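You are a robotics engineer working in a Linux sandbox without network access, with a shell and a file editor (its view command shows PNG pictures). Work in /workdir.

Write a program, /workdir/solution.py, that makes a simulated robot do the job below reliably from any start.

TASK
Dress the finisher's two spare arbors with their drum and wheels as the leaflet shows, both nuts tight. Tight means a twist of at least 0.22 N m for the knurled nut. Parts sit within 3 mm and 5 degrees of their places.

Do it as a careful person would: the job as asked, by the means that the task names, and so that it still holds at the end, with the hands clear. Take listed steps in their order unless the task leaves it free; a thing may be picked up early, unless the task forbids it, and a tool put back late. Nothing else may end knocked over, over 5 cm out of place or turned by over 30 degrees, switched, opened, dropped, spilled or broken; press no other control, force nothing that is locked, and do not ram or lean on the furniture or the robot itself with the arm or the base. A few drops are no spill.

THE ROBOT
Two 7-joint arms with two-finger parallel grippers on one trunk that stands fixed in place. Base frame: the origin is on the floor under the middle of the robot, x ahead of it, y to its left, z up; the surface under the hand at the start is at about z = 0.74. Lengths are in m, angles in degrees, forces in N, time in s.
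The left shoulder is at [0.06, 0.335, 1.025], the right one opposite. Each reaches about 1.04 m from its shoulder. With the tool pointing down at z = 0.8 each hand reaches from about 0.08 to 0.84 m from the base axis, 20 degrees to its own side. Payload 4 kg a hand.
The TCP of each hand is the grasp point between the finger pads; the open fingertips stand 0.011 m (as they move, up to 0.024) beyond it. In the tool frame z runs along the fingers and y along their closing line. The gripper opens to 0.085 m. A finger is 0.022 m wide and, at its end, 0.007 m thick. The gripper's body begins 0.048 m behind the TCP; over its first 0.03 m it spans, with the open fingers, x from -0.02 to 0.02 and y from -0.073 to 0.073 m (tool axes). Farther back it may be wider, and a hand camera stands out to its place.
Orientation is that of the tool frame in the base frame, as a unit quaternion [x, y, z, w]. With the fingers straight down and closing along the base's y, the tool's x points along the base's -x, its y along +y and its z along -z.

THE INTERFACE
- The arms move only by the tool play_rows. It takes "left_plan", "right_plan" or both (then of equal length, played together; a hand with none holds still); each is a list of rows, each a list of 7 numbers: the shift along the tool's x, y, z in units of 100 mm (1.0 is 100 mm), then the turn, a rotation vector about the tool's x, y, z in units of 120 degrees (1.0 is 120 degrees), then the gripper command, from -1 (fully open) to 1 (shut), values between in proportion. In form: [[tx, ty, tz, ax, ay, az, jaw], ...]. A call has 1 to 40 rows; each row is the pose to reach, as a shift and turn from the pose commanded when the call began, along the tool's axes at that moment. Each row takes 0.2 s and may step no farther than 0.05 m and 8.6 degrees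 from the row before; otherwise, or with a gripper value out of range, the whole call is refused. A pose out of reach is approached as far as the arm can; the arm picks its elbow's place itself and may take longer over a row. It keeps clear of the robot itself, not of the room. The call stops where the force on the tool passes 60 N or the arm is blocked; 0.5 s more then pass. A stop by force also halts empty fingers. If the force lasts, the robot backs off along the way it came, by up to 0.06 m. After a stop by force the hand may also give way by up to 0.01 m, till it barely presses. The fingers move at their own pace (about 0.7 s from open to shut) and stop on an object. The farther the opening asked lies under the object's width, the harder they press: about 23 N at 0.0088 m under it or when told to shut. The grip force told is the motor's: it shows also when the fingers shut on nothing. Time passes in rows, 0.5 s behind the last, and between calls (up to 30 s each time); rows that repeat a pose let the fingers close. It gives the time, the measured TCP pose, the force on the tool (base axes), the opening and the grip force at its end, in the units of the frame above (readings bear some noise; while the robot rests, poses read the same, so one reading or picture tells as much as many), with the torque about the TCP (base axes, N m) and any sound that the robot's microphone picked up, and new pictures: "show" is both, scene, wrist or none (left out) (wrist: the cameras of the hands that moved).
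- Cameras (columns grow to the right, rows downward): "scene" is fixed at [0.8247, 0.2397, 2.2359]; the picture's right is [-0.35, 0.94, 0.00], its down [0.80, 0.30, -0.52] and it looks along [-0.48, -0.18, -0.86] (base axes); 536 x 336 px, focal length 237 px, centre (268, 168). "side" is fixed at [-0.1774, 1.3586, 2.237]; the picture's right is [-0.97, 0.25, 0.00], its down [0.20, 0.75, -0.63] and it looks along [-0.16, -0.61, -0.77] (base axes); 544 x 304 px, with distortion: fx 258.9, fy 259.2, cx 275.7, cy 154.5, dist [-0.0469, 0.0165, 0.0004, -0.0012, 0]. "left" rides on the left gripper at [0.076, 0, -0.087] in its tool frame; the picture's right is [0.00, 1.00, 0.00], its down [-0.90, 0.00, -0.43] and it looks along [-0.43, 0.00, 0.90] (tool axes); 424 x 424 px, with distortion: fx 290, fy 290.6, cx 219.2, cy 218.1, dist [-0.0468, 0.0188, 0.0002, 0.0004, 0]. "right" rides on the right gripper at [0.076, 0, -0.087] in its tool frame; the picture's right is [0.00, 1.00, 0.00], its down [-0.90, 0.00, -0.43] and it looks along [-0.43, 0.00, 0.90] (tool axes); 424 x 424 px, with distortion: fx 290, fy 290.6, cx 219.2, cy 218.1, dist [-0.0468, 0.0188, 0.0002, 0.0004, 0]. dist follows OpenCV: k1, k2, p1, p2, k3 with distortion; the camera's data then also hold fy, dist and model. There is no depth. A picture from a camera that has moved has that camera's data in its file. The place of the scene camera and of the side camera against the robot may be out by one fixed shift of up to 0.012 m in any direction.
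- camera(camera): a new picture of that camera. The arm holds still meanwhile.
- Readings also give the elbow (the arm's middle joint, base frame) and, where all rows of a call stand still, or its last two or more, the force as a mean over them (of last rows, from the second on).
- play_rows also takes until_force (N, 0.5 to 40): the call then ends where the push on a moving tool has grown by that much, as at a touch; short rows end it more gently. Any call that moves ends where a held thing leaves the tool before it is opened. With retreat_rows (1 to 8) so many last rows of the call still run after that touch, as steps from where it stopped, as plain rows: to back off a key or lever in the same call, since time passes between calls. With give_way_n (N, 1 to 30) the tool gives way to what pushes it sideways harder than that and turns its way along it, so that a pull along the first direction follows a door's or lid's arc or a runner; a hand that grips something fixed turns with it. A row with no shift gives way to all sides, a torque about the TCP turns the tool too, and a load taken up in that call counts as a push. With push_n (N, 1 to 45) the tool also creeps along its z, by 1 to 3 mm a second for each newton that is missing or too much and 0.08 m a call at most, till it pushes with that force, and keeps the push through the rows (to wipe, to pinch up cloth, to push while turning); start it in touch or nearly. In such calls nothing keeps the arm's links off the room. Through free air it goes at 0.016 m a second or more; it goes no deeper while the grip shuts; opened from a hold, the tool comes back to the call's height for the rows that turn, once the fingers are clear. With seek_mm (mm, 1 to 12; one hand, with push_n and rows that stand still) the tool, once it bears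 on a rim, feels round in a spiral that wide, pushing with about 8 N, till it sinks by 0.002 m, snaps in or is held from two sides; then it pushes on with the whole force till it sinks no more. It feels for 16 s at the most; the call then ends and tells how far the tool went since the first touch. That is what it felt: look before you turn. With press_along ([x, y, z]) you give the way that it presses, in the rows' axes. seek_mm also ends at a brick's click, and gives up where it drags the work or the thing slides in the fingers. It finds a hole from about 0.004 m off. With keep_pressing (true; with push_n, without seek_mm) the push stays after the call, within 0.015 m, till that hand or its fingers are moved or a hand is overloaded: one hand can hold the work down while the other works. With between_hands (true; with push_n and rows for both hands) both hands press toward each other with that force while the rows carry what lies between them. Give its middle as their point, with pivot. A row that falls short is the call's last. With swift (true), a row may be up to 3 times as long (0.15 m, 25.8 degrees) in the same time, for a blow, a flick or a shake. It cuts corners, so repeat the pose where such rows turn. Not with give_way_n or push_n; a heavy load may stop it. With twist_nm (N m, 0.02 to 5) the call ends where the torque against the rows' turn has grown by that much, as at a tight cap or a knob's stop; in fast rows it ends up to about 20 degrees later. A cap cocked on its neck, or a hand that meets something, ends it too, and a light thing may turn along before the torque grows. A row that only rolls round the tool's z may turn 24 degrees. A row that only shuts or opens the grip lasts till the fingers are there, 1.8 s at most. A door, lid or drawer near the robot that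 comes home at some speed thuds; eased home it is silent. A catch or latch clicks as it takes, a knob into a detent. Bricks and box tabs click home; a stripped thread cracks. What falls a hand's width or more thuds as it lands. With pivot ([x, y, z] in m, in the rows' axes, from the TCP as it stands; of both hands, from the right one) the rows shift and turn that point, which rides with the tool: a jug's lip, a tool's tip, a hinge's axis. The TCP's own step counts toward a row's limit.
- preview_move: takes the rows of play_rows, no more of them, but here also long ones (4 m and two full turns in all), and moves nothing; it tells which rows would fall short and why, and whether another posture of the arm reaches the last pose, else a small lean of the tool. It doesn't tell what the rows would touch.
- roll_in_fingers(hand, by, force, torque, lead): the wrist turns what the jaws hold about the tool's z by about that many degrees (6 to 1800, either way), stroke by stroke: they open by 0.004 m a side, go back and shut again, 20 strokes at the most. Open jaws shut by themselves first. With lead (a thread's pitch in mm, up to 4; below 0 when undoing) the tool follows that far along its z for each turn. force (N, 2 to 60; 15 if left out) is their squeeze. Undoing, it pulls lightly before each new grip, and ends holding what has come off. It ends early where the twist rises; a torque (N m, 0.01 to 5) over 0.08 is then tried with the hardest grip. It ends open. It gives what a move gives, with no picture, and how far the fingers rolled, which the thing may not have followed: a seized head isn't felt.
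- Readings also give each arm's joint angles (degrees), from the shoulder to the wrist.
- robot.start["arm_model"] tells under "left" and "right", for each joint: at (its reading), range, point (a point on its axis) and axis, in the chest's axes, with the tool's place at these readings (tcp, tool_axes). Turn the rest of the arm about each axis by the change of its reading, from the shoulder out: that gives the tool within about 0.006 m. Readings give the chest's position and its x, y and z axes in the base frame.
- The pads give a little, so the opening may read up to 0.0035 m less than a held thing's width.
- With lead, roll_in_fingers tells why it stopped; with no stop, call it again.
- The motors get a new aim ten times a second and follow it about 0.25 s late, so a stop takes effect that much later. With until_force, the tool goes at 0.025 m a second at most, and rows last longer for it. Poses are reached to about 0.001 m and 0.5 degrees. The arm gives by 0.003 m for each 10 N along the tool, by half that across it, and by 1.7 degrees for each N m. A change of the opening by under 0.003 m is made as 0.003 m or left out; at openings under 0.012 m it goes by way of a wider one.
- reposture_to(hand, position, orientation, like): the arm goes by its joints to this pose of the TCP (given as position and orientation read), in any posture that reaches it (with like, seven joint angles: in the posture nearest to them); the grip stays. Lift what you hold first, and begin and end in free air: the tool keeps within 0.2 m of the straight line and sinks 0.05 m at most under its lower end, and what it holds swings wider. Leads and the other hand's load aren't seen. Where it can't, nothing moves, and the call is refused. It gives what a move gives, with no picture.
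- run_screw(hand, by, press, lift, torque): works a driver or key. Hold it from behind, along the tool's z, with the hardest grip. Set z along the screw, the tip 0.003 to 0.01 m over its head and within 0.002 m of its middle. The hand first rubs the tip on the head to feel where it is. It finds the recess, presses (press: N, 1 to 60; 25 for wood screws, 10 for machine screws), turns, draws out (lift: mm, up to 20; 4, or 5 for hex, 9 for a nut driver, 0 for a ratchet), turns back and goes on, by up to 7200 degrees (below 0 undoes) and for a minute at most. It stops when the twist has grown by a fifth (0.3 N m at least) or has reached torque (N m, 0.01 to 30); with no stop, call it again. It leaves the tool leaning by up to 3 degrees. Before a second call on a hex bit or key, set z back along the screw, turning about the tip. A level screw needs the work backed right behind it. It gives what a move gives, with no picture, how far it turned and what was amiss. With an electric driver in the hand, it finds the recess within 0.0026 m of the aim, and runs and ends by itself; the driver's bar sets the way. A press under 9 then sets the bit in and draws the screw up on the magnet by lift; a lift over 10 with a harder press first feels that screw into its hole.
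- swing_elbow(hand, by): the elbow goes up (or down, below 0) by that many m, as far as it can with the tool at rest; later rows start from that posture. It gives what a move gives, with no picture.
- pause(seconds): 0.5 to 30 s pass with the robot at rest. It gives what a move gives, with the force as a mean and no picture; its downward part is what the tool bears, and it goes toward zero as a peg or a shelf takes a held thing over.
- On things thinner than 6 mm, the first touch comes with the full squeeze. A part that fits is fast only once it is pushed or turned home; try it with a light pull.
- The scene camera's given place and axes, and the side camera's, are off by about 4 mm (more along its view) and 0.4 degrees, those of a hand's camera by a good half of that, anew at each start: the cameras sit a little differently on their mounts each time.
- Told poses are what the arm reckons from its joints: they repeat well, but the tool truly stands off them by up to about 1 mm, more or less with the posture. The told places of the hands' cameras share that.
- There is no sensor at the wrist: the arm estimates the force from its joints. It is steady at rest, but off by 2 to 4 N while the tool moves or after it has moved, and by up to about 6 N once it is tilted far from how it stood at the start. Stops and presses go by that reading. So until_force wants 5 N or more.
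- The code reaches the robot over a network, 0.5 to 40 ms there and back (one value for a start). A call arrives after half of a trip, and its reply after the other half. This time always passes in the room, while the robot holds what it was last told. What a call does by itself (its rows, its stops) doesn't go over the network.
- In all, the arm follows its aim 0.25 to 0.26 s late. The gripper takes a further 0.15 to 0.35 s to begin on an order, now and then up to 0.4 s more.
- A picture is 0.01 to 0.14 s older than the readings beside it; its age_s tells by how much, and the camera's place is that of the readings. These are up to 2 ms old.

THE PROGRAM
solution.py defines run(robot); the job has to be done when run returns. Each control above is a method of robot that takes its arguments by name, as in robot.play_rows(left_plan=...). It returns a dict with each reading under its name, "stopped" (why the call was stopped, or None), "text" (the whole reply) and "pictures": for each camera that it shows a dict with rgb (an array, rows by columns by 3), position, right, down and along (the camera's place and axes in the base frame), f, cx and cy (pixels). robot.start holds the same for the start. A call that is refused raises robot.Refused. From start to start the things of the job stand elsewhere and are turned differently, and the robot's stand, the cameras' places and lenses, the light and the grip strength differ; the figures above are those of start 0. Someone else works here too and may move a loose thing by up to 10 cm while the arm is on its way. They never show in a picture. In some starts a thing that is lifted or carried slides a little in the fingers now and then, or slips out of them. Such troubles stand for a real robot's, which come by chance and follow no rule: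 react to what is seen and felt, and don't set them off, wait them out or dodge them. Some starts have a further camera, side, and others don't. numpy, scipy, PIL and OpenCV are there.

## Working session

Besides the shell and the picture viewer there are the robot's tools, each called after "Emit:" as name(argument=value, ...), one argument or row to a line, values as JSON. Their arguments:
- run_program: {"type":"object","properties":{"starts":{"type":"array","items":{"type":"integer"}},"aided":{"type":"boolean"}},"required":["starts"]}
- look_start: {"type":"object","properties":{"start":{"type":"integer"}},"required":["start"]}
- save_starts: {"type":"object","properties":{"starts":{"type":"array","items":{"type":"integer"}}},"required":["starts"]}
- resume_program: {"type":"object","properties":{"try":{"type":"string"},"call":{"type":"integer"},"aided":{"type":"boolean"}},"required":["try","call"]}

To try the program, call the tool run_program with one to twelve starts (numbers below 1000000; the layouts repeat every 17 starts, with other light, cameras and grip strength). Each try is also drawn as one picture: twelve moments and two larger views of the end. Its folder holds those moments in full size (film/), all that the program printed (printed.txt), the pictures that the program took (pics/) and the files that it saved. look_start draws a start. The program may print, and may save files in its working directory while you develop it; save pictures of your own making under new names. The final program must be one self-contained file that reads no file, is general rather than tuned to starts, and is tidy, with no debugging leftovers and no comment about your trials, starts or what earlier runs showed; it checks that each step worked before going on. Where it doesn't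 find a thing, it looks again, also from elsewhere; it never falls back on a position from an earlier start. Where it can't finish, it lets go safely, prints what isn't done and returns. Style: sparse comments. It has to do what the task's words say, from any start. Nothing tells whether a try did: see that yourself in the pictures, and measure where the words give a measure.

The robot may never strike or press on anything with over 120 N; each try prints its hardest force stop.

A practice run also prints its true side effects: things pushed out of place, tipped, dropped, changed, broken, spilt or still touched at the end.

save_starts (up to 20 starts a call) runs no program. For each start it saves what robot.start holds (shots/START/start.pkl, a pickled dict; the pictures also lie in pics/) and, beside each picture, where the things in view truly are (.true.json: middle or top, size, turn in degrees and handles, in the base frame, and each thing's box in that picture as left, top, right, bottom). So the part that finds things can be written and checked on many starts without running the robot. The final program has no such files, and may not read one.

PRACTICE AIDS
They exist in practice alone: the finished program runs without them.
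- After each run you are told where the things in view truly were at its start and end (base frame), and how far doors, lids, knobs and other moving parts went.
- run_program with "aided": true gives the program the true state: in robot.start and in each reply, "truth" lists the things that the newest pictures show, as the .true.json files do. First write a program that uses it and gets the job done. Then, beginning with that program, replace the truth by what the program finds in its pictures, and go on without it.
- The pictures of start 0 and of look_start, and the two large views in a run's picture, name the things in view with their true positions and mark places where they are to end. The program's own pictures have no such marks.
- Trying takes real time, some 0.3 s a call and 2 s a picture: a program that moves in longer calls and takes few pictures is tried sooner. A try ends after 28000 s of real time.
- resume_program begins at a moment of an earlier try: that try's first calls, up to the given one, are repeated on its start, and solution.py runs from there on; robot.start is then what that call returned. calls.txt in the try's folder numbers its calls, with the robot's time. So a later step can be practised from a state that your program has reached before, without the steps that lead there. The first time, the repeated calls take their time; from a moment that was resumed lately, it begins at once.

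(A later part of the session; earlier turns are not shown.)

```bash
cd /workdir && ls && wc -l src/*.py && cat src/a_head.py && cat src/d_arm.py
```

```text
an.py
build.sh
cam.py
dev.py
e1.py
ed.py
exp1.py
exp2.py
exp3.py
exp4.py
faults1.py
lg.sh
lib0.py
lib1.py
mkexp.py
mont.py
pics
runs
shots
sol.py
solution.py
src
src_bak1
src_bak2
start0
t1.py
t10.py
t11.py
t12.py
t13.py
t2.py
t3.py
t4.py
t5.py
t6.py
t7.py
t8.py
t9.py
tr.py
tr2.py
v
  113 src/a_head.py
  320 src/b_vision.py
  255 src/c_bench.py
  230 src/d_arm.py
  464 src/e_job.py
   83 src/z_dev.py
 1465 total
"""Dress the finisher's two spare arbors as the leaflet shows and tighten both nuts."""
from dataclasses import dataclass
from functools import cached_property
from itertools import product

import cv2
import numpy as np
from scipy import ndimage
from scipy.spatial.transform import Rotation

TABLE = 0.74
PLATE_TOP = 0.755
PLATE_SIZE = (0.225, 0.082)
PUCK_TOP = 0.756
ARBOR_SPACING = 0.132
PITCH = 0.0015
TORQUE = 0.36
FIRM_TORQUE = 0.6
STROKE = 270
FLATTEST_TILT = -55
TRAVEL_HEIGHT = 0.96
PALM = 0.048
UP = np.array([0.0, 0.0, 1.0])


@dataclass(frozen=True)
class Shape:
    """A turned part: cylinders (radius, bottom, top), visible circles (radius, height), and its grip."""
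    name: str
    solids: tuple
    circles: tuple
    grip_width: float = 0.0
    grip_height: float = 0.0
    pinch: float = 0.012

    @property
    def height(self):
        return self.circles[0][1]

    @property
    def radius(self):
        return max(s[0] for s in self.solids)


def washer(name, radius, bore, height, grip_height, **options):
    return Shape(name, ((radius, 0, height),), ((bore, height), (radius, height), (radius, 0)),
                 2 * radius, grip_height, **options)


def wheel(name, radius, height):
    low, high = height / 2 - 0.006, height / 2 + 0.006
    return Shape(name, ((radius, low, high), (0.019, 0, height)),
                 ((0.0086, height), (0.019, height), (0.019, high), (radius, high), (radius, low)),
                 0.038, high + 0.002)


def spindle(name, tip):
    top = tip - TABLE
    return Shape(name, ((0.02, 0.022, 0.0244), (0.0152, 0.0244, 0.036), (0.008, 0.036, top - 0.021),
                        (0.006, top - 0.021, top - 0.001)),
                 ((0.0052, top), (0.008, 0.036), (0.0152, 0.036), (0.02, 0.0244), (0.02, 0.022)))


FLANGE = washer('flange', 0.0288, 0.0089, 0.008, -0.0015)
SLEEVE = washer('sanding sleeve', 0.0279, 0.0255, 0.0496, 0.025, pinch=0.004)  # a hard grip dents it
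SPACER = washer('brass spacer', 0.0139, 0.0089, 0.014, 0.003)
NUT = washer('knurled nut', 0.0168, 0.0061, 0.0137, 0.003)
DRUM = Shape('rubber drum', ((0.025, 0.001, 0.049), (0.0243, 0, 0.05)),
             ((0.0085, 0.05), (0.0153, 0.05), (0.0245, 0.049), (0.0245, 0.001)), 0.05, 0.025, pinch=0.008)
BRUSH = wheel('brush wheel', 0.0524, 0.034)
FELT = wheel('felt wheel', 0.0445, 0.032)
SHORT = spindle('sanding arbor', 0.859)
TALL = spindle('polishing arbor', 0.889)
PARTS = (FLANGE, DRUM, SLEEVE, BRUSH, FELT, SPACER, NUT)

# The leaflet's steps: the part, its arbor and the height of its underside when seated.
STEPS = ((FLANGE, SHORT, 0.776), (FLANGE, TALL, 0.776), (DRUM, SHORT, 0.784), (SLEEVE, SHORT, 0.784),
         (BRUSH, TALL, 0.784), (SPACER, TALL, 0.818), (FELT, TALL, 0.832),
         (FLANGE, SHORT, 0.834), (FLANGE, TALL, 0.864), (NUT, SHORT, 0.842), (NUT, TALL, 0.872))


def norm(v):
    return np.linalg.norm(v, axis=-1)


def unit(v):
    return v / np.maximum(norm(v)[..., None], 1e-12)


def attitude(yaw, tilt=0.0):
    """Tool axes: fingers down, turned by yaw, leaning about their closing line by tilt."""
    return Rotation.from_euler('ZY', [yaw, -tilt], degrees=True).as_matrix() * (-1, 1, -1)


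def fingertip(gap):
    """How far the fingertips stand beyond the TCP at this opening."""
    return 0.011 + 0.053 * (np.sqrt(1 - (gap / 0.114 - 0.089) ** 2) - 0.754)


def hand_boxes(gap):
    """The hand as boxes (low corner, high corner) in the tool frame; the fingers come first."""
    t, y = fingertip(gap), gap / 2
    finger = [((-0.011, y, t - 0.038), (0.011, y + 0.007, t)),
              ((-0.011, y, t - 0.045), (0.011, y + 0.014, t - 0.005)),
              ((-0.018, y + 0.002, t - 0.075), (0.018, y + 0.028, t - 0.037))]
    mirrored = [((a[0], -b[1], a[2]), (b[0], -a[1], b[2])) for a, b in finger]
    body = [((-0.02, -0.075, -0.1), (0.02, 0.075, -0.048)),
            ((-0.04, -0.04, -0.2), (0.04, 0.04, -0.095)),
            ((-0.057, -0.02, -0.125), (0.098, 0.02, -0.082)),
            ((-0.05, -0.05, -0.36), (0.05, 0.05, -0.16))]
    return np.array(finger + mirrored + body)


# ---------------------------------------------------------------- the arms

class Failure(Exception):
    """A step can't be finished."""


class Arm:
    UPPER, FORE, WRIST, REACH = 0.4208, 0.3143, 0.31, 0.722

    def __init__(self, robot, name):
        self.robot, self.name = robot, name
        self.side = 1 if name == 'left' else -1
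        self.shoulder = np.array([0.06, 0.335 * self.side, 1.025])
        self.rest = np.array([0.36, 0.42 if name == 'left' else -0.33, 1.08])
        self.mount = np.zeros(6)
        self.calibrated = False
        self.load = None
        self.opening = 0.085
        self.read(robot.start)

    def read(self, reply):
        self.reply = reply
        self.position = np.array(reply[self.name + '_position'], float)
        self.axes = Rotation.from_quat(reply[self.name + '_orientation']).as_matrix()
        yaw, easy = np.degrees(np.arctan2(-self.axes[0, 1], self.axes[1, 1])), self.easy_yaw(self.position)
        self.yaw = easy + (yaw - easy + 180) % 360 - 180
        self.tilt = np.degrees(np.arctan2(-self.axes[2, 0], -self.axes[2, 2]))
        self.gap = reply[self.name + '_finger_gap']
        self.squeeze = reply[self.name + '_finger_force']
        self.stopped = reply.get('stopped') or next((key for key in reply if 'out of reach' in key), '')

    def blocked(self):
        return self.stopped and 'out of reach' not in self.stopped

    def easy_yaw(self, point):
        """The yaw that leaves the last joint in the middle of its range."""
        x, y = (point - self.shoulder[:len(point)])[:2]
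        return np.degrees(np.arctan2(y, x)) + 180 * self.side

    def reaches(self, position, yaw, tilt=0.0):
        axes = attitude(yaw, tilt)
        span = position - self.WRIST * axes[:, 2] - self.shoulder
        length = norm(span)
        if not 0.29 < length < self.REACH:
            return False
        line = span / length
        along = (self.UPPER ** 2 - self.FORE ** 2 + length ** 2) / (2 * length)
        elbow = along * line + np.sqrt(self.UPPER ** 2 - along ** 2) * unit(UP - line[2] * line)
        forearm = unit(span - elbow)
        bend = np.degrees(np.arccos(forearm @ axes[:, 2]))
        roll = np.degrees(np.arccos(np.clip(-unit(np.cross(forearm, axes[:, 2])) @ axes[:, 1], -1, 1)))
        return 20 < bend < 108 and roll < 142 and abs(yaw - self.easy_yaw(position)) < 142

    def within_reach(self, position, axes):
        span = position - self.WRIST * axes[:, 2] - self.shoulder
        excess = norm(span[:2]) - np.sqrt(max((self.REACH + 0.005) ** 2 - span[2] ** 2, 0))
        return position - max(excess, 0) * unit(span * (1, 1, 0))

    def play(self, rows, **options):
        jaw = float(np.clip(1 - 2 * self.opening / 0.085, -1, 1))
        plan = [[*map(float, row), jaw] for row in rows]
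        self.read(self.robot.play_rows(**{self.name + '_plan': plan}, **options))

    def move(self, position=None, yaw=None, tilt=None, step=0.04, hold=0, **options):
        """Go straight to a pose; returns whether the hand got there without a stop."""
        start = np.array([*self.position, self.yaw, self.tilt])
        goal = np.array([*(self.position if position is None else position),
                         self.yaw if yaw is None else yaw, self.tilt if tilt is None else tilt], float)
        way = goal - start
        count = int(max(norm(way[:3]) / step, norm(way[3:]) / 7.5)) + 1
        if count + hold > 40 or abs(way[3]) > 160:
            half = start + way / 2
            return (self.move(half[:3], *half[3:], step, **options)
                    and self.move(goal[:3], *goal[3:], step, hold, **options))
        rows = []
        for pose in np.linspace(start, goal, count + 1)[1:]:
            axes = attitude(*pose[3:])
            shift = (self.within_reach(pose[:3], axes) - self.position) @ self.axes
            rows.append([*(shift * 10), *Rotation.from_matrix(self.axes.T @ axes).as_rotvec(degrees=True) / 120])
        self.play(rows + rows[-1:] * hold, **options)
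        return not self.stopped

    def settle(self, position, yaw, tilt=0.0, **options):
        """Move, then take out what is left of the error."""
        arrived = self.move(position, yaw, tilt, hold=1, **options)
        if arrived and norm(self.position - position) > 0.0003:
            arrived = self.move(position, yaw, tilt, hold=1, **options)
        return arrived

    def feel(self, position, force=8, **options):
        """A slow straight move that ends at a touch; returns the way left."""
        self.move(position, step=0.005, hold=1, until_force=force, **options)
        return norm(self.position - position)

    def rise(self, height=TRAVEL_HEIGHT):
        if self.position[2] > height - 0.003:
            return True
        if self.position[2] < 0.85 and abs(self.tilt) > 5 and not self.move(
                self.position - self.axes[:, 2] * 0.06, step=0.025):
            return False
        return self.move((*self.position[:2], height), step=0.03)

    def raise_elbow(self):
        """Long turns of the wrist swing the elbow out, where it could meet a wall."""
        sideways = unit(np.cross(self.position - self.WRIST * self.axes[:, 2] - self.shoulder, UP))
        if abs((self.reply[self.name + '_elbow'] - self.shoulder) @ sideways) > 0.07:
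            self.read(self.robot.swing_elbow(hand=self.name, by=0.25))

    def travel(self, position, yaw, tilt=0.0):
        """Up and across, to above the position."""
        goal = (*position[:2], max(position[2], TRAVEL_HEIGHT))
        if not self.rise():
            return False
        self.raise_elbow()
        if abs(self.tilt - tilt) > 30 and not (self.move(tilt=0) and self.move(goal, yaw, 0)) and self.blocked():
            return False
        if not self.move(goal, yaw, tilt) and not self.blocked() and self.unfold():
            self.move(goal, yaw, tilt)
        return not self.stopped

    def grip(self, opening):
        self.opening = min(opening, 0.085)
        for _ in range(3):
            before = self.gap
            self.play([[0] * 6] * 2)
            if abs(self.gap - self.opening) < 0.002 or (self.squeeze > 10 and abs(self.gap - before) < 0.002):
                break

    def holds(self, shape):
        return self.squeeze > 2 and -0.0075 < self.gap - shape.grip_width < 0.003

    def unfold(self):
        """Go by the joints to the usual working posture; returns whether there was a way."""
        yaw = 150 * self.side
        like = [-10 if self.side > 0 else 17, 20, 0, 85, 0, 75, 30]
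        for x in (0.42, 0.47, 0.37):
            try:
                self.read(self.robot.reposture_to(
                    hand=self.name, position=[x, 0.34 * self.side, 1.04], like=like,
                    orientation=Rotation.from_matrix(attitude(yaw)).as_quat().tolist()))
                return True
            except self.robot.Refused:
                self.move(self.position + 0.04 * UP)
        return False

    def park(self):
        if norm(self.position - self.rest) > 0.02:
            self.travel(self.rest, 180 * self.side)

    def view(self):
        picture = self.robot.camera(camera=self.name)['pictures'][self.name]
        return View(picture, self.position, self.axes, self.gap, self.mount)

    def take(self, thing):
        """Keep how a thing sits between the pads, which square it up and squash it if it is soft."""
        shape = thing.shape
        x, _, z = axis = unit(thing.axes[:, 2] @ self.axes * (1, 0, 1))
        squash = min((self.gap + 0.001) / shape.grip_width, 1) if shape in (DRUM, SLEEVE) else 1
        self.load = Thing(shape, (thing.middle - self.position) @ self.axes - axis * shape.height / 2,
                          np.array([[z, 0, x], [0, squash, 0], [-x, 0, z]]))

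    def held(self):
        return Thing(self.load.shape, self.position + self.axes @ self.load.base, self.axes @ self.load.axes)

    def upright_tilt(self):
        """The tilt of the hand at which the load stands upright."""
        x, _, z = self.load.axes[:, 2]
        return (np.degrees(np.arctan2(-x, -z)) + 115) % 180 - 115

    def pose_for(self, base, yaw, tilt=None):
        """Position, yaw and tilt that bring the load's lowest point to base."""
        tilt = self.upright_tilt() if tilt is None else tilt
        axes = attitude(yaw, tilt)
        load = Thing(self.load.shape, axes @ self.load.base, axes @ self.load.axes)
        return base + load.depth * UP - load.middle, yaw, tilt

    def inspect_load(self):
        """Measure how the load sits in the fingers; returns whether it was made out."""
        self.take(self.held())
        views, expected = [self.view()], self.held()
        best = refine(views, expected, (), (0.0003, 0.001, 0.003, 0.015, 0.03), self.axes, windows=(8, 5, 3, 2, 2))
        margin = 0.04
        for x, z, lean in product((-0.006, 0, 0.006), (0, 0.006), (-0.25, 0, 0.25)):
            start = expected.moved(self.axes @ (x, 0, z), self.axes[:, 1] * lean)
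            other = refine(views, start, (), (0.005, 0.001, 0.005, 0.015, 0.15), self.axes,
                           windows=(10, 7, 5, 3, 2, 2))
            if other.score > best.score + margin:
                best, margin = other, 0.0
        if best.score > 0.3:
            self.take(best)
        return best.score

    def spin(self, turn, step=22, **options):
        """Turn the hand about its z, clockwise from above for a positive turn."""
        angles = np.linspace(0, turn, int(abs(turn) / step) + 2)[1:]
        self.play([[0, 0, 0, 0, 0, angle / 120] for angle in angles], **options)


def calibrate(arm, things, yaws, others=(), height=None):
    """Look at upright things from several sides, which tells their places and the camera's mount."""
    groups = []
    for thing in things:
        above = (*thing.xy, height or thing.base[2] + thing.shape.height + 0.012)
        arm.rise()
        arm.opening = 0.085
        arm.travel(above, arm.easy_yaw(thing.xy) + yaws[0])
        views = []
        for yaw in yaws:
            arm.move(above, arm.easy_yaw(thing.xy) + yaw, 0, hold=2)
            views.append(arm.view())
        groups.append(views)
        yaws = yaws[::-1]

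    def placed(x):
        return [thing.moved((*shift, 0)) for thing, shift in zip(things, x[6:].reshape(-1, 2))]

    def sightings(x):
        for thing, views in zip(placed(x), groups):
            for view in views:
                view.remount(x[:6])
                yield view, thing

    x = fit(sightings, [0.002, 0.002, 0.003] + [0.004] * 3 + [0.004] * 2 * len(things), others,
            windows=(12, 8, 5, 3, 2, 2))
    if min(match([view], thing, others)[0] for view, thing in sightings(x)) < 0.33:
        return None
    arm.mount, arm.calibrated = x[:6], True
    return placed(x)
```

```bash
cd /workdir && cat src/e_job.py
```

```text
# ---------------------------------------------------------------- the job

@dataclass
class Grasp:
    arm: Arm
    position: np.ndarray
    yaw: float
    tilt: float
    opening: float
    room: float

    @property
    def hover(self):
        return self.position - attitude(self.yaw, self.tilt)[:, 2] * 0.075


class Job:
    OVERVIEWS = ({'left': ((0.66, 0.24), (0.42, 0.24)),
                  'right': ((0.42, -0.34), (0.66, -0.34), (0.66, -0.05), (0.42, -0.05))},
                 {'left': ((0.36, 0.12), (0.54, 0.38), (0.72, 0.14)),
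                  'right': ((0.34, -0.2), (0.54, -0.34), (0.72, -0.2), (0.54, -0.1))})

    def __init__(self, robot):
        self.arms = [Arm(robot, 'left'), Arm(robot, 'right')]
        self.helper, self.worker = self.arms
        self.bench = Bench()
        self.todo = list(STEPS)
        self.failed = []

    def use(self, arm):
        for other in self.arms:
            if other is not arm:
                other.park()
        return arm

    def overview(self, stations):
        views = []
        for arm in self.arms:
            self.use(arm).opening = 0.085
            arm.rise()
            for x, y in stations[arm.name]:
                arm.move((x, y, 1.04), 180 * arm.side, -25, hold=2)
                views.append(arm.view())
                views[-1].arm = arm
        return views

    def find_arbors(self):
        bench = self.bench
        for stations in self.OVERVIEWS:
            bench.views += self.overview(stations)
            if bench.find_arbors():
                break
        else:
            raise Failure('the plate with the arbors is not in sight')
        if bench.plate[0][1] > 0.05:
            self.worker, self.helper = self.arms
        for yaws in ((130, 40, -50, -130), (110, 70, -20, -110), (90, 0, -90)):
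            self.use(self.worker)
            found = calibrate(self.worker, [bench.arbors[SHORT], bench.arbors[TALL]], yaws)
            if found:
                return bench.set_arbors(*found)
        raise Failure('the arbors could not be measured')

    def find_parts(self):
        bench = self.bench
        for view in bench.views:
            view.remount(view.arm.mount)
        bench.map_surfaces()
        missing = bench.find_parts([step[0] for step in self.todo])
        bench.map_clutter()
        return missing

    def plan(self, part, arms, tilts, extra=()):
        """The grasp that keeps the hand farthest from all else."""
        points = self.bench.obstacles(part, extra)
        points = points[norm(points[:, :2] - part.xy) < 0.04 + 3 * (points[:, 2] - TABLE).clip(0.02, 0.07)]
        shape, lean = part.shape, np.radians(part.lean)
        rise = (shape.grip_height - shape.height / 2) * np.cos(lean)
        middle = part.middle + part.axes[:, 2] * max(rise, 0) * (1, 1, 0)
        tips = max(middle[2] + rise - 0.01 * np.sin(lean), TABLE + 0.002)
        heading = np.degrees(np.arctan2(part.axes[1, 2], part.axes[0, 2]))
        lifts = (0, 0.003) if shape is FLANGE and abs(part.base[2] - PUCK_TOP) + lean > 0.003 else (0,)
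        best, best_merit = None, -np.inf
        for arm, tilt, turn, lift in product(arms, tilts, range(-140, 141, 10), lifts):
            yaw = arm.easy_yaw(part.xy) + turn
            askew = np.sin(lean) * abs(np.sin(np.radians(yaw - heading)))
            top_first = -np.sin(lean) * np.cos(np.radians(yaw - heading)) * (shape is NUT)
            axes = attitude(yaw, tilt)
            position = (*middle[:2], tips + lift + 0.011 * abs(axes[2, 0])) - axes[:, 2] * fingertip(shape.grip_width)
            if askew > 0.2 or not all(arm.reaches(position - axes[:, 2] * back, yaw, tilt) for back in (0, 0.075)):
                continue
            for play in (0.016, 0.009):
                room = clearance(points, position, axes, shape.grip_width + play) - 0.1 * sum(
                    g.arm is arm and g.tilt == tilt and abs(g.yaw - yaw) < 25 for g in self.failed)
                merit = (min(room, 0.012, play * 0.7) - 1e-5 * abs(turn) - 1.2e-4 * abs(tilt - tilts[0])
                         - 0.02 * askew - 0.5 * lift + 0.004 * top_first)
                if merit > best_merit:
                    best, best_merit = Grasp(arm, position, yaw, tilt, shape.grip_width + play, room), merit
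                if room > 0.007:
                    break
        return best

    def best_grasp(self, part):
        """A plain grasp by the working hand where there is room for one, else any."""
        lying = part.lean > 45
        plain = None if lying else self.plan(part, [self.worker], [0])
        if plain and plain.room > 0.003:
            return plain
        other = self.plan(part, self.arms, (25, 12, 0, -12) if lying else (0, -12, -24, 12, -34))
        if not other:
            raise Failure(f'the {part.shape.name} is out of reach')
        return plain if plain and plain.room > other.room - 0.002 else other

    def hunt(self, part):
        """Look for a part round its last known place; unless it plainly stands on the table, also at a slant."""
        bench, (x, y) = self.bench, part.xy
        poses = [np.array([np.clip(x - 0.06, 0.3, 0.78), np.clip(y, -0.38, 0.4) + side, TRAVEL_HEIGHT + 0.01])
                 for side in (-0.06, 0.06)]
        able = [arm for arm in (self.worker, self.helper)
                if all(arm.reaches(pose, 180 * arm.side, -25) for pose in poses)]
        arm = self.use(able[0] if able else self.arms[int(y < 0)])
        arm.rise()
        arm.opening = 0.085
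        views = []
        for pose in poses:
            arm.move(pose, 180 * arm.side, -25, hold=2)
            views.append(arm.view())
        known = [thing for thing in bench.things(part) if not thing.doubtful]
        found = bench.search_astray(views, part.shape, known, (part.xy, 0.19))
        if found and (found.lean > 1 or found.base[2] > TABLE + 0.001 or found.score < 0.7):
            note('coarse', found.base, round(found.lean), round(found.score, 2))
            for turn in (-125, 125):
                yaw = arm.easy_yaw(found.xy) + turn * arm.side
                x, y = found.xy + 0.05 * attitude(yaw)[:2, 0]
                arm.move((max(x, 0.3), np.clip(y, -0.4, 0.45), TRAVEL_HEIGHT), yaw, 0, hold=2)
                views.append(arm.view())
            found = bench.search_astray(views, part.shape, known, (found.xy, 0.02))
        note('hunt', part.shape.name, found and (found.base, round(found.lean), round(found.score, 2)))
        if found:
            found = found.facing(part.axes[:, 2] if found.lean > 45 else UP)
            part.base, part.axes, part.doubtful = found.base, found.axes, False
        return bool(found)

    def track(self, arm, part):
        """Bring the part's place up to date from above it; returns whether it is in view."""
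        bench, view = self.bench, arm.view()
        others = bench.cylinders(part)
        guesses = candidates(view, [part.moved(-part.middle * (1, 1, 0))], part.xy, 0.02, 3)
        found = [refine([view], guess, others) for guess in guesses if norm(guess.xy - part.xy) < 0.012]
        if max((thing.score for thing in found), default=0) < 0.5 - 0.1 * (part.lean > 4):
            found = bench.search([view], part.shape, TABLE, bench.things(part))
        best = max(found, key=lambda thing: thing.score, default=None)
        note('track', best and (round(best.score, 2), (best.base - part.base) * 1000))
        if best:
            part.base, part.axes = best.base, best.axes
        return bool(best)

    def pick(self, part, grasp):
        """Take the part up; returns False where something turned out otherwise than planned."""
        arm, shape = self.use(grasp.arm), part.shape
        planned = part.middle
        arm.rise()
        arm.opening = grasp.opening
        if not (arm.travel(grasp.hover, grasp.yaw, grasp.tilt)
                and arm.move(grasp.hover, grasp.yaw, grasp.tilt, step=0.025, hold=2)):
            self.failed.append(grasp)
            return False
        part.doubtful = not self.track(arm, part)
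        shift = part.middle - planned
        if part.doubtful or norm(shift) > 0.009:
            return False
        part.doubtful = True
        arm.settle(grasp.hover + shift, grasp.yaw, grasp.tilt)
        if arm.feel(grasp.position + shift) > 0.002:
            note('bump', arm.position - grasp.position - shift)
            self.failed.append(grasp)
            return False
        seen = refine([arm.view()], part, self.bench.cylinders(part), windows=(10, 6, 3, 2))
        note('pregrasp', round(seen.score, 2), (seen.base - part.base) * 1000)
        if seen.score < 0.3 or norm(seen.base - part.base) > 0.005:
            return False
        arm.grip(shape.grip_width - shape.pinch)
        if not arm.holds(shape):
            note('empty', arm.gap, arm.squeeze)
            self.failed.append(grasp)
            arm.grip(grasp.opening)
            return False
        closing = arm.axes[:, 1]
        arm.take(seen.moved(-closing * ((seen.middle - arm.position) @ closing)))
        self.bench.loose.remove(part)
        self.failed = []
        if self.bench.on_plate(part.xy) and arm.feel(arm.position + 0.015 * UP, 15) > 0.006:
            note('stuck')
            self.release(arm)
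            return False
        arm.rise()
        return self.carries(arm)

    def carries(self, arm):
        """Whether the load is still in the fingers; a lost one is expected under the hand."""
        if arm.load and not (arm.holds(arm.load.shape) and 'left the tool' not in arm.stopped):
            arm.grip(arm.opening)
            if not arm.holds(arm.load.shape):
                note('LOST', arm.load.shape.name, arm.position)
                self.release(arm)
        return arm.load is not None

    def carry(self, arm, move, *pose, **options):
        """Make a move with the load; returns whether it is still held."""
        for _ in range(2):
            arrived = move(*pose, **options)
            if not self.carries(arm):
                return False
            if arrived:
                break
        return True

    def release(self, arm):
        """Open the fingers; returns the load, which is a loose part again, to be looked for under the hand."""
        if not arm.load:
            return None
        held, arm.load = arm.held(), None
        part = Thing(held.shape, held.base, unit(held.axes.T).T).moved((TABLE + held.depth - held.middle[2]) * UP)
        part.doubtful = True
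        self.bench.loose.append(part)
        arm.grip(held.shape.grip_width + 0.014)
        return part

    def put_down(self, arm, on_rim=False):
        """Stand the load on a free spot that both hands reach, or tip it onto its rim there."""
        def pose(spot, yaw):
            tilt = FLATTEST_TILT if on_rim else np.clip(arm.upright_tilt(), FLATTEST_TILT, 25)
            return arm.pose_for(spot, yaw, tilt)

        points, options = self.bench.obstacles()[::2], []
        for spot in self.bench.free_spots(arm.load.shape, (arm, self.worker)):
            for turn in range(-130, 131, 10):
                position, yaw, tilt = pose(spot, arm.easy_yaw(spot) + turn)
                able = all(arm.reaches(position + up * UP, yaw, tilt) for up in (0, 0.1, 0.19))
                room = clearance(points, position, attitude(yaw, tilt), 0.07) if able else -1
                options.append((min(room, 0.04) - 1e-5 * abs(turn), spot, yaw))
            merit, spot, yaw = max(options, key=lambda option: option[0])
            if merit > 0.012:
                break
        position, yaw, tilt = pose(spot, yaw)
        note('put down', spot, round(yaw - arm.easy_yaw(spot)), round(tilt), round(1 + merit, 3))
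        if not (self.carry(arm, arm.travel, position, yaw, tilt)
                and self.carry(arm, arm.move, position + 0.06 * UP, yaw, tilt, hold=1)):
            return None
        arm.inspect_load()
        position, yaw, tilt = pose(spot, yaw)
        if self.carry(arm, arm.move, position + 0.025 * UP, yaw, tilt):
            arm.feel(position - 0.001 * UP, 6)
        if not self.carries(arm):
            return None
        part = self.release(arm)
        if part.lean < 8:
            part.base, part.axes, part.doubtful = spot, np.eye(3), False
        arm.rise()
        return part

    def shift(self, part, grasp):
        """Move a part to where the working hand can take it plainly."""
        arm = self.use(grasp.arm)
        if not arm.calibrated:
            near = [t for t in self.bench.loose if not t.doubtful and t.lean < 4
                    and arm.reaches(np.array([*t.xy, 0.92]), arm.easy_yaw(t.xy))]
            for thing in sorted(near, key=lambda t: norm(t.xy - part.xy))[:2]:
                if calibrate(arm, [thing], (-120, 0, 120), self.bench.cylinders(thing), 0.92):
                    break
            arm.calibrated = True
        if self.pick(part, grasp):
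            self.put_down(arm)

    def clear_the_way(self, coming):
        """Move aside the parts that the coming one would shut in."""
        for _ in range(5):
            for part in self.bench.loose:
                if part.shape is coming.shape or norm(part.xy - coming.xy) > 0.14:
                    continue
                if part.doubtful and not self.hunt(part):
                    continue
                now, later = (self.plan(part, [self.worker], [0], extra) for extra in ((), [coming]))
                if now and later.room < min(0.003, now.room - 0.001):
                    note('shut in', part.shape.name, now.room, later.room)
                    self.shift(part, self.best_grasp(part))
                    break
            else:
                return

    def choose(self, shape):
        """The part of this shape to take next: one that went astray, else the nearest to the arbors."""
        bench = self.bench
        for stations in (*self.OVERVIEWS, None):
            for part in sorted((t for t in bench.loose if t.shape is shape), key=lambda t: (
                    not t.doubtful, min(norm(t.xy - a.xy) for a in bench.arbors.values()))):
                if not part.doubtful or self.hunt(part):
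                    return part
                bench.loose.remove(part)
            if stations:
                views = self.overview(stations)
                found = (bench.search(views, shape, TABLE, bench.things())[:1]
                         or [bench.search_astray(views, shape, bench.things())])
                bench.loose += [Thing(shape, t.base, t.axes, doubtful=True) for t in found if t]
        raise Failure(f'no {shape.name} in sight')

    def slide_on(self, arbor, level):
        """Lower the load over the arbor to this level, or as far as the palm allows, and let it go."""
        arm, shape = self.worker, self.worker.load.shape
        tip = TABLE + arbor.shape.height
        yaw = 180 * arm.side

        def pose(z):
            return arm.pose_for(np.array([*arbor.xy, z]), yaw)

        if not self.carry(arm, arm.travel, *pose(tip)):
            return
        for _ in range(3):
            if not self.carry(arm, arm.settle, *pose(tip + 0.018), step=0.025):
                return
            score = arm.inspect_load()
            note('load', round(score, 2), arm.load.middle * 1000, round(arm.upright_tilt(), 1))
            if score < 0.3 or abs(arm.upright_tilt()) > 12:
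                break
            if not self.carry(arm, arm.settle, *pose(tip + 0.006)):
                return
            goal = pose(level - 0.001)[0]
            goal[2] = max(goal[2], tip + 0.003 + 0.02 * abs(arm.axes[2, 0]) - PALM)
            left = arm.feel(goal)
            note('down', round(left, 4), arm.held().base)
            if left > 0.0035 and self.carries(arm):
                arm.play([[0] * 6] * 3, push_n=8, seek_mm=3)
                left = arm.position[2] - goal[2]
                note('seek', round(left, 4), arm.held().base)
            if not self.carries(arm) or left < 0.0035:
                self.release(arm)
                return
            arm.move((*arm.position[:2], pose(tip + 0.018)[0][2]), step=0.015)
        self.put_down(arm)

    def find_on(self, part, arbor, seat):
        """Look for the part on the arbor, at its seat or above it; returns whether it is there."""
        arm, tip = self.use(self.worker), TABLE + arbor.shape.height
        others = [c for thing in self.bench.arbors.values() for c in thing.cylinders()]
        above, easy = (*arbor.xy, max(tip + 0.055, arm.position[2] + 0.02)), arm.easy_yaw(arbor.xy)
        arm.move((*arm.position[:2], above[2]), step=0.025)
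        views = []
        for turn in (-1, 1) if arm.yaw < easy else (1, -1):
            arm.move(above, easy + 75 * turn, 0, hold=2)
            views.append(arm.view())
        fits = [refine(views, Thing(part.shape, (*arbor.xy, z)), others, (0.001, 0.001, 0.003, 0.05, 0.05),
                       windows=(6, 4, 3, 2)) for z in np.arange(seat, tip + 0.002, 0.005)]
        best = max(fits, key=lambda thing: thing.score)
        note('on', part.shape.name, round(best.score, 2), (best.base - (*arbor.xy, seat)) * 1000, round(best.lean, 1))
        part.doubtful = best.score < 0.42 or best.base[2] < seat - 0.004
        if not part.doubtful:
            part.base, part.axes = best.base, best.axes
        return not part.doubtful

    @staticmethod
    def seated(part, seat):
        return part.middle[2] - part.shape.height / 2 < seat + 0.0025 and part.lean < 4.5

    def screw_down(self, arbor, height, seat):
        """Run the nut down in long strokes and tighten it; returns whether the twist was reached."""
        arm = self.worker
        easy = arm.easy_yaw(arbor.xy)
        lead = PITCH * STROKE / 360

        def take_hold(yaw):
            arm.grip(NUT.grip_width + 0.014)
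            arm.spin(arm.yaw - yaw)
            z = max(height, seat) + NUT.grip_height + fingertip(NUT.grip_width)
            arm.move((*arbor.xy, z), yaw, 0, step=0.015, hold=1)
            arm.grip(NUT.grip_width - NUT.pinch)
            return arm.holds(NUT)

        while height > seat + lead + 0.002 and take_hold(easy + STROKE / 2):
            z = arm.position[2]
            arm.spin(STROKE, push_n=5)
            height -= lead
            note('stroke', round(height, 4), round((arm.position[2] - z) * 1000, 1), arm.gap, arm.squeeze, arm.reply[arm.name + '_moment'][2])
        tight = take_hold(easy)
        if tight:
            arm.read(arm.robot.roll_in_fingers(hand=arm.name, by=900, force=25, torque=TORQUE, lead=PITCH * 1000))
            note('roll', arm.reply.get('fingers rolled'), arm.reply[arm.name + '_moment'][2], arm.gap)
            height = seat
            tight = any(word in arm.stopped for word in ('torque', 'too hard')) and take_hold(easy + 30)
        if tight:
            # The wrist reads twists only roughly, so follow up till the pads ride over the knurl.
            arm.spin(64, step=2, twist_nm=FIRM_TORQUE)
            note('last', arm.gap, arm.squeeze, arm.reply[arm.name + '_moment'][2])
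        arm.grip(NUT.grip_width + 0.014)
        return tight

    def tighten(self, nut, arbor, seat):
        """Returns whether the nut is down and tight; one that does not bite is taken off and turned over."""
        for _ in range(3):
            if nut.lean > 10 or nut.base[2] > seat + 0.014:
                return False
            tight = self.screw_down(arbor, nut.base[2], seat)
            if not self.find_on(nut, arbor, seat):
                return False
            if self.seated(nut, seat):
                if tight:
                    return True
                break
        note('turn over')
        grasp = self.plan(nut, [self.worker], (30, 22))
        laid = grasp and self.pick(nut, grasp) and self.put_down(self.worker, on_rim=True)
        if laid:
            laid.base, laid.axes = laid.base + laid.axes[:, 2] * NUT.height, laid.axes * (1, -1, -1)
        return False

    def dress(self, shape, arbor, seat):
        bench = self.bench
        for _ in range(24):
            part = self.choose(shape)
            grasp = self.best_grasp(part)
            note('fetch', shape.name, part.base, round(part.lean), grasp.arm.name, round(grasp.yaw), grasp.tilt, round(grasp.room, 4))
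            if grasp.arm is not self.worker or grasp.tilt or part.lean > 8:
                self.shift(part, grasp)
            elif self.pick(part, grasp):
                self.slide_on(arbor, seat + 0.0095 * (shape is NUT))
            for part in [t for t in bench.loose if t.shape is shape and t.doubtful and norm(t.xy - arbor.xy) < 0.03]:
                if self.find_on(part, arbor, seat) and (
                        self.tighten(part, arbor, seat) if shape is NUT else self.seated(part, seat)):
                    bench.loose.remove(part)
                    bench.fitted.append(Thing(shape, (*arbor.xy, seat)))
                    return
        raise Failure(f'the {shape.name} does not go on the {arbor.shape.name}')

    def work(self):
        for arm in self.arms:
            if not arm.unfold():
                raise Failure(f'the {arm.name} arm finds no working posture')
        self.find_arbors()
        if self.find_parts():
            self.bench.views += self.overview(self.OVERVIEWS[1])
            self.find_parts()
        while self.todo:
            shape, arbor, seat = self.todo[0]
            self.clear_the_way(Thing(shape, (*self.bench.arbors[arbor].xy, seat)))
            self.dress(shape, self.bench.arbors[arbor], seat)
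            self.todo.pop(0)

    def finish(self):
        for arm in self.arms:
            if arm.load:
                self.put_down(arm)
            arm.park()


def run(robot):
    job = Job(robot)
    try:
        job.work()
    except (Failure, robot.Refused) as reason:
        print('Stopped:', reason)
    job.finish()
    for shape, arbor, _ in job.todo:
        print(f'Not done: {shape.name} on the {arbor.name}')
    if not job.todo:
        print('Both arbors are dressed and both nuts are tight.')
```

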